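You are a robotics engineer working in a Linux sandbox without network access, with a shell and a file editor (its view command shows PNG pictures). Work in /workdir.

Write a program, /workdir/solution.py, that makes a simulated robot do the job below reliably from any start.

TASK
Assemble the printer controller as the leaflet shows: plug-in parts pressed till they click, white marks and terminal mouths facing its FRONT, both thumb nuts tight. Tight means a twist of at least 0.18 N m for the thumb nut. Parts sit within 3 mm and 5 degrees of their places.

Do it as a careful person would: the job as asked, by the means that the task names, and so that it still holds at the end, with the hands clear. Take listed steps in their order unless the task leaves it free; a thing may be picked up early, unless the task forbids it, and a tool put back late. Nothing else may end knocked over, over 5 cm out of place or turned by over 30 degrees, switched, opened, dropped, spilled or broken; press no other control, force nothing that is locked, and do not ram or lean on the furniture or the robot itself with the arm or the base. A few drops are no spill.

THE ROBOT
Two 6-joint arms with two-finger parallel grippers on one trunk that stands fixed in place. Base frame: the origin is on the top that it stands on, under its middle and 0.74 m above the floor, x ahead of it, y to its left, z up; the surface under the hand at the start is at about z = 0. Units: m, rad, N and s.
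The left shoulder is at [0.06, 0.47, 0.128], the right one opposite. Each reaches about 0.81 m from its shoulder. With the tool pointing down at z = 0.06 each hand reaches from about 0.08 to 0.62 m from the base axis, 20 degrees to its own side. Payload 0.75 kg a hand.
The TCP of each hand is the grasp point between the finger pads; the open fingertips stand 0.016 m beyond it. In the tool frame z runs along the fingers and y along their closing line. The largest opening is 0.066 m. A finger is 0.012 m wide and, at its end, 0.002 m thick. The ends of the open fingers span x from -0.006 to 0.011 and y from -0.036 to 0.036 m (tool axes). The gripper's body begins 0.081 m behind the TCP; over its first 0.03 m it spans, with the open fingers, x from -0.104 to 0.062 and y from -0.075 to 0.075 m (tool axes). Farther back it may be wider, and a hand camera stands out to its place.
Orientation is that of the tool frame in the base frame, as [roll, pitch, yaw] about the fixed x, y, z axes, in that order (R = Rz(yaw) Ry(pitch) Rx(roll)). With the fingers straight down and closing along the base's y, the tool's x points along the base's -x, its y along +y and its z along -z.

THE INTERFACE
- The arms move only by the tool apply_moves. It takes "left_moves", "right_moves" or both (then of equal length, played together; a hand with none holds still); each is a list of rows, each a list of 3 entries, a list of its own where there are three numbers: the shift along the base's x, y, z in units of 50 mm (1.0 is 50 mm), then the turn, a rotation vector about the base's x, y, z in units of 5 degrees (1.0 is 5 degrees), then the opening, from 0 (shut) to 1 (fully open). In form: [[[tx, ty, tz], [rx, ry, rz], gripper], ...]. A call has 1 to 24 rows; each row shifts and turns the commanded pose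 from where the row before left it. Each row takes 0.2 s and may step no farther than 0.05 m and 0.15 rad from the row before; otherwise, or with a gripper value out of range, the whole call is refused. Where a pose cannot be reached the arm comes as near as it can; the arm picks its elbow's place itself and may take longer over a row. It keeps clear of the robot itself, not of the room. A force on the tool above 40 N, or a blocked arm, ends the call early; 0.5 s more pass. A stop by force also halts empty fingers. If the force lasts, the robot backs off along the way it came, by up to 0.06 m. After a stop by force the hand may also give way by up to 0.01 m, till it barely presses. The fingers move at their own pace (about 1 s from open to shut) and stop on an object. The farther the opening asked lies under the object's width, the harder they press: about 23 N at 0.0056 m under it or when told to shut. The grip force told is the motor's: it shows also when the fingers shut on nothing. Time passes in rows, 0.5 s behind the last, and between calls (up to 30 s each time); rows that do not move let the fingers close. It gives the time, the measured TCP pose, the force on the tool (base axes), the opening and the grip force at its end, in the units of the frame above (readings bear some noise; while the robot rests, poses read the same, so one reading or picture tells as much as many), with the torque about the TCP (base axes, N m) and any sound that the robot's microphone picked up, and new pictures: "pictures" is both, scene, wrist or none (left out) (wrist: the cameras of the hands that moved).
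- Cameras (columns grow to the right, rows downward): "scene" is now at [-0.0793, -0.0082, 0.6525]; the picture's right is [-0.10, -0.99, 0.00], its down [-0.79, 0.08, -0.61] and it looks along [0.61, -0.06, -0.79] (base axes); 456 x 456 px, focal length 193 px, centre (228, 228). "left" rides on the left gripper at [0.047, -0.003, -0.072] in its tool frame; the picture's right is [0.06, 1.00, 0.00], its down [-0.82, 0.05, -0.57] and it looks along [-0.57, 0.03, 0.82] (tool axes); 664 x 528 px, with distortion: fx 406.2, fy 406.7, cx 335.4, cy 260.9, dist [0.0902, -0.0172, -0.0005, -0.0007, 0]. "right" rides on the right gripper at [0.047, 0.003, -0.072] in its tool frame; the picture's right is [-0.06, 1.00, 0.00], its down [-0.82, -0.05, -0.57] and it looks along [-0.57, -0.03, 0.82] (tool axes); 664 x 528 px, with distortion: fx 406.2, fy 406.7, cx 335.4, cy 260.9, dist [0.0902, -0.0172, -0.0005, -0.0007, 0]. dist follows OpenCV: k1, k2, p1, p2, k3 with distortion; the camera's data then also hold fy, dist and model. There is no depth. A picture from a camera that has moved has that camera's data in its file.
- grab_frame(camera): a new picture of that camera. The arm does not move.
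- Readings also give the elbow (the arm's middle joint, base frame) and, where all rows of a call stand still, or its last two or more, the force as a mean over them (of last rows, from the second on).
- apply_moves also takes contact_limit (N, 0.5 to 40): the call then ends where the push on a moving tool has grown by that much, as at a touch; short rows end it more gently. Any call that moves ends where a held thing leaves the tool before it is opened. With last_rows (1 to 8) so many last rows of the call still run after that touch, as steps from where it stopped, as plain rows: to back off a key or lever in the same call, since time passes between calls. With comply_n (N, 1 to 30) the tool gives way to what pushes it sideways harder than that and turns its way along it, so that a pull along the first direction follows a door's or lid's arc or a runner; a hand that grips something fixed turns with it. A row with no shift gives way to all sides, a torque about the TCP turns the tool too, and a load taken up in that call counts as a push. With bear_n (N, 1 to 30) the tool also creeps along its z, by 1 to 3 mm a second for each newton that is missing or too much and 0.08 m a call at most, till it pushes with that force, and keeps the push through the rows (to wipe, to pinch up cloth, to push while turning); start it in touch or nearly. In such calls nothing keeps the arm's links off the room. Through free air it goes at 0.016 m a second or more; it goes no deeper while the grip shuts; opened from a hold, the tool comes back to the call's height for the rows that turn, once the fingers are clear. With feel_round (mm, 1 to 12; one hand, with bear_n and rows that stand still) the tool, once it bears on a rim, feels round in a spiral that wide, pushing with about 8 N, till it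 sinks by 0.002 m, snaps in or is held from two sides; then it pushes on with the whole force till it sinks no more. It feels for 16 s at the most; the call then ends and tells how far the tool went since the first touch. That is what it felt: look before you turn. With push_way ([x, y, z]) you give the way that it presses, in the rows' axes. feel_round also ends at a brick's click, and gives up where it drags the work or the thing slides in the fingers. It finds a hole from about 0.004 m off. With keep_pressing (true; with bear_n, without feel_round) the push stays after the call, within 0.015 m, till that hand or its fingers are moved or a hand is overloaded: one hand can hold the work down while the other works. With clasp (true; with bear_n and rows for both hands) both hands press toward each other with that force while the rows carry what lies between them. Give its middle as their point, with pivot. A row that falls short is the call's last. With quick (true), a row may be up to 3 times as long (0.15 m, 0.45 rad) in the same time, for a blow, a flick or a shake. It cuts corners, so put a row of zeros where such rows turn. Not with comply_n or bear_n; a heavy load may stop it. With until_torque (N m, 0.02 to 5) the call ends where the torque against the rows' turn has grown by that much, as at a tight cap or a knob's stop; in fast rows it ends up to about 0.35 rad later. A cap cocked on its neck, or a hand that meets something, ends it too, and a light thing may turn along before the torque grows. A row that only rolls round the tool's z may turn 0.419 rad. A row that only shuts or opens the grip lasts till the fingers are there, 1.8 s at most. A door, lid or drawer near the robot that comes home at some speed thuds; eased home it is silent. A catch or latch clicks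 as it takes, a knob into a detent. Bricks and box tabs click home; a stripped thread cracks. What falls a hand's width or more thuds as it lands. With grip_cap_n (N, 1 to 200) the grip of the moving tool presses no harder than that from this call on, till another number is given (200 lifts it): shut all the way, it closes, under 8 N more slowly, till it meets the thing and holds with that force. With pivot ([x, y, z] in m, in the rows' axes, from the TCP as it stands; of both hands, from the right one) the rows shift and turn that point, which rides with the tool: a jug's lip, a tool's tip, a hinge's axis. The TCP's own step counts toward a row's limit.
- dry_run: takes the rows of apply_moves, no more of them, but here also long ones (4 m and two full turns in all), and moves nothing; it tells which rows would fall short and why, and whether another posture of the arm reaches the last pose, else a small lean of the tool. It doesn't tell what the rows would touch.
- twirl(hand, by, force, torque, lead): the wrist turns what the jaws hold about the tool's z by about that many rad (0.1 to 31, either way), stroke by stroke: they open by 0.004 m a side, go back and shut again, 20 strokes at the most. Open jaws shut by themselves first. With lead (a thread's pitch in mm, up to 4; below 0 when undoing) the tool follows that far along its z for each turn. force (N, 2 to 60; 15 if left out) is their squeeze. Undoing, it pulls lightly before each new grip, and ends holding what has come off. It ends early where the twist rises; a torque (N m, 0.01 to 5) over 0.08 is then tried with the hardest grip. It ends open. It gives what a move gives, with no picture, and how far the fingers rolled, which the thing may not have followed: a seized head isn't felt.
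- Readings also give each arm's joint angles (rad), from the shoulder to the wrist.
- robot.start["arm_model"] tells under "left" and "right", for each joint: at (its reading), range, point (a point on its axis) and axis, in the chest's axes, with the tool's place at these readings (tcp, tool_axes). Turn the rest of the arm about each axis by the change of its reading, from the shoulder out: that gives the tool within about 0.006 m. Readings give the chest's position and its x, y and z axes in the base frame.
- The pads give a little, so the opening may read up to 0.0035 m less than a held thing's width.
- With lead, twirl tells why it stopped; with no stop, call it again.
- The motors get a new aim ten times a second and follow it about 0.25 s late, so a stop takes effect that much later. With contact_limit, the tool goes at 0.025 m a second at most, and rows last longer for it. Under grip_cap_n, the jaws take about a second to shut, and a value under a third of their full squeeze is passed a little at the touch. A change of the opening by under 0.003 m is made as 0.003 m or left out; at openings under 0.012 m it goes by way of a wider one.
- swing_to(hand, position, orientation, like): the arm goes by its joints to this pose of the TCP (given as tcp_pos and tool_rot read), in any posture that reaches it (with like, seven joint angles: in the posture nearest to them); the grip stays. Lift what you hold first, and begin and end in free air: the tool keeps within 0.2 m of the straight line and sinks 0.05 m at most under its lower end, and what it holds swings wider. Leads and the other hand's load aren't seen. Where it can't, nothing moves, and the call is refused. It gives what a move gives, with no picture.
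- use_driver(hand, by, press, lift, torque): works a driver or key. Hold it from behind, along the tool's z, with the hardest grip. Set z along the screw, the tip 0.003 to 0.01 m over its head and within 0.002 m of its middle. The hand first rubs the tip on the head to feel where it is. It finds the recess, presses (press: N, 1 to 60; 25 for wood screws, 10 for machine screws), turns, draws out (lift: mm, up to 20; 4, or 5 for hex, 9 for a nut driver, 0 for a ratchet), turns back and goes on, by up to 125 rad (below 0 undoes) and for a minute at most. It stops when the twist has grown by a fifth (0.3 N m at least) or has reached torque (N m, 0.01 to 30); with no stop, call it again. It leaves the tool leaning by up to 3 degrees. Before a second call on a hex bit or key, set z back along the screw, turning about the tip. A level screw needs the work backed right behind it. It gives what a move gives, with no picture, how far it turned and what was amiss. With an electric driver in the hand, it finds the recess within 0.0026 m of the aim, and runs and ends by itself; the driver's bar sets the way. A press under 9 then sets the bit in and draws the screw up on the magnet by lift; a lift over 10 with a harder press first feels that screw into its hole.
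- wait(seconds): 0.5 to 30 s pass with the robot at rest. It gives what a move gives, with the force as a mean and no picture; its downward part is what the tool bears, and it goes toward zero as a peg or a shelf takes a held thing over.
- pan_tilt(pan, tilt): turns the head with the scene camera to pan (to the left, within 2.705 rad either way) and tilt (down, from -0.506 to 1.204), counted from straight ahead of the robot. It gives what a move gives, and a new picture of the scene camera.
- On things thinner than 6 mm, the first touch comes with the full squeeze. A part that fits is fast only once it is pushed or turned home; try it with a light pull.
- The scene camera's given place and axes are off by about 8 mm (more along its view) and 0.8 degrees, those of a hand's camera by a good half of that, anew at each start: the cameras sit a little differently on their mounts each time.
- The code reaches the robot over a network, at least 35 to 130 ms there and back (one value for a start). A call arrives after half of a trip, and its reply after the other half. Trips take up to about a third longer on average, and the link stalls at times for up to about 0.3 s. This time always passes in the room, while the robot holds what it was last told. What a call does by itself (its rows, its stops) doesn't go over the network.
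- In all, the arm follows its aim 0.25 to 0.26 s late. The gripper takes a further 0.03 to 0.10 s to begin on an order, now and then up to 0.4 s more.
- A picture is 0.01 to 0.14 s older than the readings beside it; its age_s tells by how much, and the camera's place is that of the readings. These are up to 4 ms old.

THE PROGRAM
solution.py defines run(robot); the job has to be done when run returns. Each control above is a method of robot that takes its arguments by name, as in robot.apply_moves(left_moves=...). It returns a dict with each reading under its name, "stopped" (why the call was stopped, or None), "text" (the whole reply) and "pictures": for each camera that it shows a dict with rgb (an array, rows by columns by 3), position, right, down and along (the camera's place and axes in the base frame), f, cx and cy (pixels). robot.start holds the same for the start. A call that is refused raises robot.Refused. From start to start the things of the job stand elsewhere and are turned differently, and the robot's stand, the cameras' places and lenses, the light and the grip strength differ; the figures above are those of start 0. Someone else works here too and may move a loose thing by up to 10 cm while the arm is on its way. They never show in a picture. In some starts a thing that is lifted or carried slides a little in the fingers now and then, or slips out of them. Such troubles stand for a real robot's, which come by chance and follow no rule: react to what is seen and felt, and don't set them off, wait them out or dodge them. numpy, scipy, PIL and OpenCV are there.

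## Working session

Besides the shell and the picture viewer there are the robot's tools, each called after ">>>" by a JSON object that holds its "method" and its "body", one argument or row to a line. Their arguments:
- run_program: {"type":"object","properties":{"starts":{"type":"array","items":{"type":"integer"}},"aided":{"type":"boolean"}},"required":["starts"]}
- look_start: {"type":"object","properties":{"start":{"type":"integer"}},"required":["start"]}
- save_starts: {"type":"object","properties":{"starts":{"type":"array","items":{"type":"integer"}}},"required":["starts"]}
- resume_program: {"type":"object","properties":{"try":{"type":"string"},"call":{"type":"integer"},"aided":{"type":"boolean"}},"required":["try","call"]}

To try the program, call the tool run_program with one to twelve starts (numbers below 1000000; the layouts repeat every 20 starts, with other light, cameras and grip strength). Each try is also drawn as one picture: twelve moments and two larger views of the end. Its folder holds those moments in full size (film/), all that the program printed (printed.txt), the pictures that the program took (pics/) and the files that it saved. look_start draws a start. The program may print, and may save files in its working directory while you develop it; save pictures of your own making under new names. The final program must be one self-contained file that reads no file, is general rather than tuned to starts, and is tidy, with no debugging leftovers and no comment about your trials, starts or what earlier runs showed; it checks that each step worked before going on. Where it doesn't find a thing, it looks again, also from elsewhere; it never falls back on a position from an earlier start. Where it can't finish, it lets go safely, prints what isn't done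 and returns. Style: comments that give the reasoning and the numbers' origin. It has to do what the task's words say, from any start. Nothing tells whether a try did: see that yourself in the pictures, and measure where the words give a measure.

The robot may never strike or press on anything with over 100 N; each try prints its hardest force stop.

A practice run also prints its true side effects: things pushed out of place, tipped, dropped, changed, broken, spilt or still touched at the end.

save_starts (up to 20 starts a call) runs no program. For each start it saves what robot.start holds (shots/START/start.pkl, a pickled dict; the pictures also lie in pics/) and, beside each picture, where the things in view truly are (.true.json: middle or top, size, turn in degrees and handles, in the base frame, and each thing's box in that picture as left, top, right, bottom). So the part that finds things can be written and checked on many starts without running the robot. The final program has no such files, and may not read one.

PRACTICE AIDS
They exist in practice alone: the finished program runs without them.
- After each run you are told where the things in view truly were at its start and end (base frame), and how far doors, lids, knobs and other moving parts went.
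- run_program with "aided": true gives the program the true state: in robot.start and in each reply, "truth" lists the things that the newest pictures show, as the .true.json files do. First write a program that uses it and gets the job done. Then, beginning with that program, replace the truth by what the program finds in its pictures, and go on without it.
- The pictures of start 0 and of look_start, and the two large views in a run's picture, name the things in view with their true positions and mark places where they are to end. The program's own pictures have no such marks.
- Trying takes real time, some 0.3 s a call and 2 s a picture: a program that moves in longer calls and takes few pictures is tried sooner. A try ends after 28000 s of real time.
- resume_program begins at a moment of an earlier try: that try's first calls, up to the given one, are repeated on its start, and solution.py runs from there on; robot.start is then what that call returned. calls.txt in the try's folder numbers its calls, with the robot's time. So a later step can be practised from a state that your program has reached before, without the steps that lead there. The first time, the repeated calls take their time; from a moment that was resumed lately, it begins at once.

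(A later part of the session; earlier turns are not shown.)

```bash
cd /workdir && ls -la src dev && wc -l src/*.py
```

```text
dev:
total 384
drwxr-xr-x 3 agent agent  4096 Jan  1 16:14 .
drwxr-xr-x 8 agent agent  4096 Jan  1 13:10 ..
-rw-r--r-- 1 agent agent  4922 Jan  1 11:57 Ms1.pkl
-rw-r--r-- 1 agent agent  4922 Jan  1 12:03 Msk1.pkl
-rw-r--r-- 1 agent agent  1230 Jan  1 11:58 Pboard.pkl
-rw-r--r-- 1 agent agent   602 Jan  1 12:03 Pkit.pkl
drwxr-xr-x 2 agent agent  4096 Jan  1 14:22 __pycache__
-rw-r--r-- 1 agent agent  2625 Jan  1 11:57 ba0.py
-rw-r--r-- 1 agent agent  3857 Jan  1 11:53 base0.py
-rw-r--r-- 1 agent agent  1410 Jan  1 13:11 c1.py
-rw-r--r-- 1 agent agent  4486 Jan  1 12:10 cal0.py
-rw-r--r-- 1 agent agent  1606 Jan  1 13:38 cal10.pkl
-rw-r--r-- 1 agent agent  1606 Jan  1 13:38 cal13.pkl
-rw-r--r-- 1 agent agent  1606 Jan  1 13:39 cal16.pkl
-rw-r--r-- 1 agent agent  1606 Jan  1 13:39 cal18.pkl
-rw-r--r-- 1 agent agent  1606 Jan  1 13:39 cal19.pkl
-rw-r--r-- 1 agent agent  1606 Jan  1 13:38 cal2.pkl
-rw-r--r-- 1 agent agent  1606 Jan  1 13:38 cal4.pkl
-rw-r--r-- 1 agent agent  1606 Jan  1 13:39 cal5.pkl
-rw-r--r-- 1 agent agent  1606 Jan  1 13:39 cal6.pkl
-rw-r--r-- 1 agent agent  1606 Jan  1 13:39 cal8.pkl
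-rw-r--r-- 1 agent agent  1586 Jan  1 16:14 ck.py
-rw-r--r-- 1 agent agent  1025 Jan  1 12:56 e1.py
-rw-r--r-- 1 agent agent   673 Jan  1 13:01 e2.py
-rw-r--r-- 1 agent agent 50396 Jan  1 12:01 err.pkl
-rw-r--r-- 1 agent agent  1015 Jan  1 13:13 f1.py
-rw-r--r-- 1 agent agent  3130 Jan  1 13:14 f2.py
-rw-r--r-- 1 agent agent  1193 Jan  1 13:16 f3.py
-rw-r--r-- 1 agent agent   562 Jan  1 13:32 g1.py
-rw-r--r-- 1 agent agent  1382 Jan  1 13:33 g2.py
-rw-r--r-- 1 agent agent   356 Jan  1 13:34 g3.py
-rw-r--r-- 1 agent agent   756 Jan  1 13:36 g4.py
-rw-r--r-- 1 agent agent  7797 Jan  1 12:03 geo0.py
-rw-r--r-- 1 agent agent  2571 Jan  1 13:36 h1.py
-rw-r--r-- 1 agent agent   357 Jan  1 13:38 h2.py
-rw-r--r-- 1 agent agent   254 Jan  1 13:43 h3.py
-rw-r--r-- 1 agent agent  1397 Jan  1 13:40 h4.py
-rw-r--r-- 1 agent agent   390 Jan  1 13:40 h5.py
-rw-r--r-- 1 agent agent  1328 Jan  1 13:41 h6.py
-rw-r--r-- 1 agent agent  1571 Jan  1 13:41 h7.py
-rw-r--r-- 1 agent agent  1795 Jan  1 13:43 h8.py
-rw-r--r-- 1 agent agent   120 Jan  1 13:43 h9.py
-rw-r--r-- 1 agent agent   914 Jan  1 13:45 k1.py
-rw-r--r-- 1 agent agent  1274 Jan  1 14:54 k2.py
-rw-r--r-- 1 agent agent  4261 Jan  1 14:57 lib.py
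-rw-r--r-- 1 agent agent   723 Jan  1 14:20 mk.py
-rw-r--r-- 1 agent agent   686 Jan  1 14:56 p1.py
-rw-r--r-- 1 agent agent  1912 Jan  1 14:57 p2.py
-rw-r--r-- 1 agent agent  1030 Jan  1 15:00 p3.py
-rw-r--r-- 1 agent agent   657 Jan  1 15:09 p4.py
-rw-r--r-- 1 agent agent  1845 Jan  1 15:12 p5.py
-rw-r--r-- 1 agent agent   684 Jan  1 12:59 plot.py
-rw-r--r-- 1 agent agent   716 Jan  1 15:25 q1.py
-rw-r--r-- 1 agent agent  1116 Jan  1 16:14 q10.py
-rw-r--r-- 1 agent agent   380 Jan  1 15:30 q2.py
-rw-r--r-- 1 agent agent  1191 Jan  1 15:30 q3.py
-rw-r--r-- 1 agent agent  1148 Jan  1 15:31 q4.py
-rw-r--r-- 1 agent agent   457 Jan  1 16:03 q5.py
-rw-r--r-- 1 agent agent   698 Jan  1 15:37 q6.py
-rw-r--r-- 1 agent agent   360 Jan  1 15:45 q7.py
-rw-r--r-- 1 agent agent   797 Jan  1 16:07 q8.py
-rw-r--r-- 1 agent agent   271 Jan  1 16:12 q9.py
-rw-r--r-- 1 agent agent  1999 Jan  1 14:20 rec.py
-rw-r--r-- 1 agent agent  1364 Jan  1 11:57 t1.py
-rw-r--r-- 1 agent agent  2006 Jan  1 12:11 t10.py
-rw-r--r-- 1 agent agent   763 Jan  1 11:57 t2.py
-rw-r--r-- 1 agent agent  1594 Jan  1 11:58 t3.py
-rw-r--r-- 1 agent agent  1496 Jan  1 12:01 t4.py
-rw-r--r-- 1 agent agent  1316 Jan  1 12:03 t5.py
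-rw-r--r-- 1 agent agent   811 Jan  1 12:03 t6.py
-rw-r--r-- 1 agent agent   915 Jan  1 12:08 t7.py
-rw-r--r-- 1 agent agent  1163 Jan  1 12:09 t8.py
-rw-r--r-- 1 agent agent  2889 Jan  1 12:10 t9.py
-rw-r--r-- 1 agent agent  2560 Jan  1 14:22 x1.py
-rw-r--r-- 1 agent agent   545 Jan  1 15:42 x2.py
-rw-r--r-- 1 agent agent   846 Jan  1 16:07 x3.py
-rw-r--r-- 1 agent agent   664 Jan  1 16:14 x4.py
-rw-r--r-- 1 agent agent   292 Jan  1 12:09 xl1.pkl
-rw-r--r-- 1 agent agent   292 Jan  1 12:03 xr1.pkl

src:
total 124
drwxr-xr-x 2 agent agent  4096 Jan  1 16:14 .
drwxr-xr-x 8 agent agent  4096 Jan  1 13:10 ..
-rw-r--r-- 1 agent agent  4044 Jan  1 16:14 a_math.py
-rw-r--r-- 1 agent agent  6344 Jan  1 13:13 b_solid.py
-rw-r--r-- 1 agent agent  5944 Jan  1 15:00 c_models.py
-rw-r--r-- 1 agent agent 10689 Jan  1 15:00 d_view.py
-rw-r--r-- 1 agent agent  3547 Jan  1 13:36 e_overview.py
-rw-r--r-- 1 agent agent  6329 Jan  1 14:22 f_calibration.py
-rw-r--r-- 1 agent agent  4221 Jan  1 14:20 g_room.py
-rw-r--r-- 1 agent agent  8892 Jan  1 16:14 h_arm.py
-rw-r--r-- 1 agent agent 13331 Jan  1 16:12 i_parts.py
-rw-r--r-- 1 agent agent  8771 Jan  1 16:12 j_grasps.py
-rw-r--r-- 1 agent agent  9745 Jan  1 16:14 k_bench.py
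-rw-r--r-- 1 agent agent  9061 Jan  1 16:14 m_job.py
  128 src/a_math.py
  123 src/b_solid.py
  102 src/c_models.py
  228 src/d_view.py
   69 src/e_overview.py
  133 src/f_calibration.py
   84 src/g_room.py
  176 src/h_arm.py
  255 src/i_parts.py
  167 src/j_grasps.py
  172 src/k_bench.py
  191 src/m_job.py
 1828 total
```

```bash
cd /workdir && cat src/m_job.py && cat dev/x4.py dev/ck.py dev/rec.py dev/mk.py
```

```text
# -------------------------------------------------------------------- job

class Seat:
    """A place on the board (mm, from the middle of its top); entry is how far above it the part first meets its socket or stud."""

    def __init__(self, kind, x, y, z, entry):
        self.kind, self.on_board, self.entry = kind, pose(p=np.array([x, y, z]) * MM), entry * MM


BOARD_ON_CHASSIS = pose(p=.016 * Z)
SEATS = ([Seat(MAIN_BOARD, 0, 0, 0, 50)] + [Seat(DRIVER, x, 42, 1, 6) for x in (-54, -27, 0, 27, 54)]
         + [Seat(BLUE_FUSE, 74, -2, 1, 6.5), Seat(RED_FUSE, 46, -2, 1, 6.5), Seat(MODULE, -66, -2, 1, 6)]
         + [Seat(TERMINAL, x, -44, .5, 7) for x in (-54, -18, 18, 54)]
         + [Seat(PILLAR, x, 40, 0, 48) for x in (-84, 84)] + [Seat(FAN_BRIDGE, 0, 40, 34, 14)]
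         + [Seat(NUT, x, 40, 38, 10) for x in (-84, 84)])
LARGE = {MAIN_BOARD: "board", FAN_BRIDGE: "bridge"}


class Job(Bench):
    def __init__(self, robot):
        super().__init__(robot)
        self.done = []

    def place_of(self, seat, chassis=None):
        """Sockets are where the board has come to lie; the studs belong to the chassis."""
        board = self.mounted[0][1] if seat.entry < .008 else BOARD_ON_CHASSIS
        return (self.places["chassis"] if chassis is None else chassis) @ board @ seat.on_board

    def assembly(self):
        return Solid(CHASSIS + [piece for kind, T in self.mounted for piece in moved(kind.pieces, T)], 2)

    def sight_chassis(self, shots):
        """The chassis' pose as these pictures have it, with the small errors of the arm that took them."""
        fit = Fit(self.assembly(), shots, self.places["chassis"], (8, 5, 3, 2), (.005, .005, .001, .004, .004, .03))
        trace("chassis", T=fit.T, T0=self.places["chassis"], agreed=fit.agreed, count=fit.count)  #dev
        if fit.agreed < .45:
            raise Trouble("the chassis is not where it was")
        self.places["chassis"] = flat(*fit.T[:2, 3], KIT_TOP, yaw_of(fit.T))
        return fit.T

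    def choose(self, kind):
        """A loose part of this kind, freshly seen from near by."""
        if kind in LARGE:
            return Part(kind, self.places[LARGE[kind]])
        for _ in range(8):
            known = [part for part in self.parts if part.kind is kind]
            if not known:
                break
            point = max(known, key=lambda part: part.agreed + part.worth / 2 - part.tilt / 4 + getattr(part, "mine", 0)).middle
            self.inspect(point)
            near = [part for part in self.parts if part.kind is kind and norm(part.middle - point) < .04]
            if near:
                return min(near, key=lambda part: norm(part.middle - point))
        raise Trouble(f"no {kind.name} is in sight")

    def see_held(self, move, held):
        """A picture without the held part's pixels, and the part's pose in the tool frame.

        Between the pads it can only have slid, or turned about the closing line.
        """
        arm, solid = move.arm, move.kind.solid
        shot = arm.look()
        view = copy.copy(shot)
        view.T = arm.mount
        fit = Fit(solid, [view], held, (10, 6, 4, 3), (.0005, .0005, .0005, .015, .04, .015))
        trace("held", T=fit.T, T0=held, agreed=fit.agreed, count=fit.count, width=arm.width)  #dev
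        if arm.width < move.width - 4 * MM:
            raise Trouble(f"the {move.kind.name} is lost")
        shot.hide(move.kind.pieces, inv(arm.mount) @ fit.T)
        arm.load = app(fit.T, move.kind.skin)
        return shot, fit.T

    def backed_off(self, move, tool, by):
        """The tool pose drawn back along the fingers till their ends are this far short of the part."""
        points = app(inv(move.grasp), move.kind.skin)
        return tool @ pose(p=(points[norm(points[:, :2]) < .025, 2].min() - TIP[2] - by) * Z)

    def pick(self, part, move):
        arm, kind = move.arm, move.kind
        self.make_way_for(arm)
        arm.opening = move.width + 2 * move.gap
        arm.travel(self.room(), arm.joints_for(self.backed_off(move, move.start @ move.grasp, .02)))
        fit = Fit(kind.solid, [arm.look()], move.start, (6, 4, 3, 2), (.0007, .02))
        trace("before", T=fit.T, T0=move.start, agreed=fit.agreed, count=fit.count)  #dev
        if fit.agreed < .35:
            raise Trouble(f"the {kind.name} is not where it was")
        grip = fit.T @ move.grasp
        near = self.backed_off(move, grip, .004)
        arm.slide_to(near, .006)
        arm.settle(near, up=3 * MM)
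        for T in blend(near, grip, [.6, 1]):
            arm.slide_to(T, .004)
        arm.settle(grip, side=1.2 * MM, tries=5)
        slip = gap_between(inv(arm.tool) @ fit.T, inv(move.grasp), TIP) * [1, 0, 1, 0, 1, 0]
        arm.set_opening(0)
        trace("gripped", width=arm.width, due=move.width, slip=slip)  #dev
        self.parts = [other for other in self.parts if other is not part]
        if kind in LARGE:
            del self.places[LARGE[kind]]
        arm.slide_to(shifted(arm.tool, .03 * Z), .005)
        return self.see_held(move, nudge(inv(move.grasp), slip, TIP))[1]

    def let_go(self, move, gap):
        arm = move.arm
        arm.set_opening(move.width + 2 * gap)
        arm.load = np.zeros((0, 3))
        arm.slide_to(self.backed_off(move, arm.tool, .012), .005)

    def set_down(self, move, held):
        arm = move.arm
        tool = move.end @ inv(held)
        arm.travel(self.room(), arm.joints_for(shifted(tool, .025 * Z)))
        tool = move.end @ inv(self.see_held(move, held)[1])
        arm.slide_to(shifted(tool, .006 * Z), .005)
        arm.settle(shifted(tool, .005 * Z), side=2 * MM, up=2 * MM)
        arm.slide_to(shifted(tool, -MM * Z), .002)
        arm.settle(shifted(tool, -.5 * MM * Z), side=2 * MM, tries=3)
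        self.let_go(move, GAPS[0])
        self.parts.append(Part(move.kind, move.end))
        self.parts[-1].mine = 9

    def insert(self, seat, move, held):
        arm, kind = move.arm, move.kind
        way = inv(self.place_of(seat)) @ move.end
        place = move.end
        for height in (.02, .004):
            tool = shifted(place, (seat.entry + height) * Z) @ inv(held)
            if height > .01:
                arm.travel(self.room(), arm.joints_for(tool))
            else:
                arm.slide_to(tool, .005)
                arm.settle(tool, held[:3, 3], up=1.5 * MM)
            shot, held = self.see_held(move, held)
            place = self.place_of(seat, self.sight_chassis([shot])) @ way

        def state(what):
            T = inv(place) @ arm.tool @ held
            trace("state", what=what, T=T, text=arm.reply["text"], stopped=arm.reply["stopped"])  #dev
            return T[2, 3]

        tool = shifted(place, (seat.entry + .002) * Z) @ inv(held)
        arm.settle(tool, app(held, (inv(way) @ np.eye(4))[:3, 3]), side=.4 * MM, tries=10)
        state("hover")
        arm.slide_to(shifted(tool, -.006 * Z), .002)
        state("lowered")
        if kind is NUT:
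            arm.bear(6, feel_round=3)
            state("felt")
            for _ in range(3):
                arm.note(self.robot.twirl(hand=arm.side, by=25, lead=1, torque=.3))
                arm.slack = np.zeros(6)
                state("twirled")
                arm.look()
                if "twist" in arm.reply["text"]:
                    break
        elif seat.entry > .008:
            if state("x") > seat.entry - .002:
                arm.bear(6, feel_round=3)
                state("felt")
            arm.slide_to(shifted(arm.tool, -(state("x") + .002) * Z), .004)
            state("down")
        else:
            arm.bear(25, feel_round=3)
            state("felt")
            arm.look()
            arm.bear(28, rows=15)
            state("pressed")
        _, held = self.see_held(move, held) if kind is not NUT else (0, held)
        state("seen")
        self.let_go(move, RELEASE_GAP)
        shots = self.close_shots(app(place, kind.middle), 2, .14 if kind not in LARGE else .2)
        chassis = self.sight_chassis(shots)
        fit = Fit(kind.solid, shots, self.place_of(seat, chassis) @ way, (12, 8, 5, 3, 2))
        trace("result", T=inv(self.place_of(seat, chassis) @ way) @ fit.T, agreed=fit.agreed)  #dev
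        self.mounted.append((kind, inv(chassis) @ fit.T if kind is MAIN_BOARD else inv(chassis) @ self.place_of(seat, chassis)))

    def mount(self, seat):
        kind = seat.kind
        for attempt in range(4):
            part = self.choose(kind)
            room = self.room([part, LARGE.get(kind)])
            move = plan_move(list(self.arms.values()), room, part, self.place_of(seat), self.spots(), 0)
            if move is None:
                raise Trouble(f"no way to take the {kind.name}")
            trace("move", name=kind.name, cost=move.cost, side=move.arm.side, start=move.start, end=move.end, grasp=move.grasp, final=move.final, gap=move.gap, width=move.width, tilt=part.tilt)  #dev
            held = self.pick(part, move)
            if move.final:
                return self.insert(seat, move, held)
            self.set_down(move, held)
def run(robot):
    b=restore(robot)
    if b is None:
        b=Job(robot); b.look_over(); shots=b.calibrate(); b.survey(b.right,(-.06,-.46),(.58,.2),[s for s in shots if s.arm is b.right]); del shots; checkpoint(b)
    for k in (0,3,7,11,14):
        seat=SEATS[k]; trace('seat',k=k)
        if seat in b.done: continue
        try: b.mount(seat); b.done.append(seat)
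        except Exception as e:
            trace('trouble',text=traceback.format_exc()[-600:])
            if k==0: return
            for a in b.arms.values():
                if a.opening==0: a.set_opening(.04); a.load=np.zeros((0,3)); a.slide_to(shifted(a.tool,.04*Z))
        checkpoint(b)
import pickle,glob,traceback
ALL=KINDS+[MAIN_BOARD,FAN_BRIDGE]
def checkpoint(b):
    r=b.right.note(b.robot.wait(seconds=.5)); b.left.note(r)
    d=dict(arms={h:(a.given_mount,a.errors,a.white,a.slack,a.opening) for h,a in b.arms.items()},places=b.places,leaflet=b.leaflet,glances=b.glances,
      parts=[(ALL.index(p.kind),p.T,p.merit,p.agreed,p.lead) for p in b.parts],mounted=[(ALL.index(k),T) for k,T in b.mounted],done=[SEATS.index(s) for s in b.done],key=np.r_[r['left_tcp_pos'],r['right_tcp_pos'],r['clock']*1e-4])
    os.makedirs('/workdir/dev/ckpt',exist_ok=True); pickle.dump(d,open('/workdir/dev/ckpt/%d_%d.pkl'%(os.getpid(),r['clock']*10),'wb')); trace('ckpt',done=len(b.done),**{k:d[k] for k in('arms','places','leaflet','parts','mounted')})
def restore(robot):
    r=robot.start
    if r['clock']<1: return None
    key=np.r_[r['left_tcp_pos'],r['right_tcp_pos'],r['clock']*1e-4]; d=min((pickle.load(open(f,'rb')) for f in glob.glob('/workdir/dev/ckpt/*.pkl')),key=lambda d:norm(d['key']-key)); print('restored',norm(d['key']-key))
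    r['pictures']={h:dict(right=X,down=Y,along=Z,position=0*X) for h in SHOULDER}; b=Job(robot)
    for h,(m,e,w,s,o) in d['arms'].items(): a=b.arms[h]; a.given_mount,a.white,a.slack,a.opening=m,w,s,o; a.set_errors(e)
    b.places,b.leaflet,b.glances=d['places'],d['leaflet'],d['glances']; b.parts=[Part(ALL[p[0]],*p[1:]) for p in d['parts']]; b.mounted=[(ALL[k],T) for k,T in d['mounted']]; b.done=[SEATS[k] for k in d['done']]
    trace('ckpt',done=len(b.done),**{k:d[k] for k in('arms','places','leaflet','parts','mounted')}); return b
import pickle, time, numpy as np, cv2, glob, os
def strip(r):
    r=dict(r); r['pictures']={k:{a:b for a,b in p.items() if a!='rgb'} for k,p in (r.get('pictures') or {}).items()}; return r
class Rec:
    "records every call (without the pixels, which the run folder holds anyway)"
    def __init__(s,robot):
        live.append(s); s._r=robot; s.start=robot.start; s.Refused=robot.Refused; s._f=open('rec.pkl','wb'); s.tag=''; s.n=0; s._put('start',{},robot.start)
    def _put(s,name,kw,r): pickle.dump((name,kw,strip(r) if isinstance(r,dict) else r,s.tag,time.time(),time.process_time()),s._f); s._f.flush()
    def __getattr__(s,name):
        def f(**kw):
            s.n+=1
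            try: r=getattr(s._r,name)(**kw)
            except s.Refused as e: s._put(name,kw,str(e)); raise
            s._put(name,kw,r); return r
        return f
def load(d):
    d=d if os.path.isdir(d) else '/workdir/runs/'+d; out=[]
    with open(d+'/rec.pkl','rb') as f:
        while True:
            try: name,kw,r,tag,t,cpu=pickle.load(f)
            except Exception: break
            if not isinstance(r,dict): r={'refused':r,'pictures':{}}
            r.update(call=name,kw=kw,tag=tag,real=t,cpu=cpu,n=len(out),dir=d); out.append(r)
    for cam in ('scene','left','right'):
        for r,f in zip([r for r in out if cam in r['pictures']],sorted(glob.glob(d+'/pics/*_%s.png'%cam),key=lambda f:int(os.path.basename(f).split('_')[0]))): r['pictures'][cam]['file']=f
    return out
def pic(r,cam):
    p=dict(r['pictures'][cam]); p['rgb']=np.ascontiguousarray(cv2.imread(p['file'])[:,:,::-1]); return p
_t=None; live=[]
def trace(kind,**kw):
    global _t
    if not live: return
    if _t is None: _t=open('trace.pkl','wb')
    pickle.dump(dict(kw,kind=kind,n=live[0].n),_t); _t.flush()
def traces(d):
    d=d if os.path.isdir(d) else '/workdir/runs/'+d; out=[]
    with open(d+'/trace.pkl','rb') as f:
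        while True:
            try: out.append(pickle.load(f))
            except Exception: return out
"mk.py [exp.py]: solution.py = src + recording (+ experiment);  mk.py final: without the dev lines"
import glob,sys
s=''.join(open(f).read() for f in sorted(glob.glob('/workdir/src/*.py')))
if sys.argv[1:]==['final']: s=''.join(l for l in s.splitlines(True) if not l.rstrip().endswith('#dev'))
else:
    s="import os,sys; os.environ['OMP_NUM_THREADS']=os.environ['OPENBLAS_NUM_THREADS']='1'; sys.path.insert(0,'/workdir/dev')\nimport rec as _rec\ntrace=_rec.trace\n"+s
    for f in sys.argv[1:]: s+='\n\n'+open('/workdir/dev/'+f).read()
    s+='\n\n_run=run\ndef run(robot): cv2.setNumThreads(1); _run(_rec.Rec(robot))\n'
open('/workdir/solution.py','w').write(s); compile(s,'s','exec'); print(len(s.splitlines()),'lines')
```

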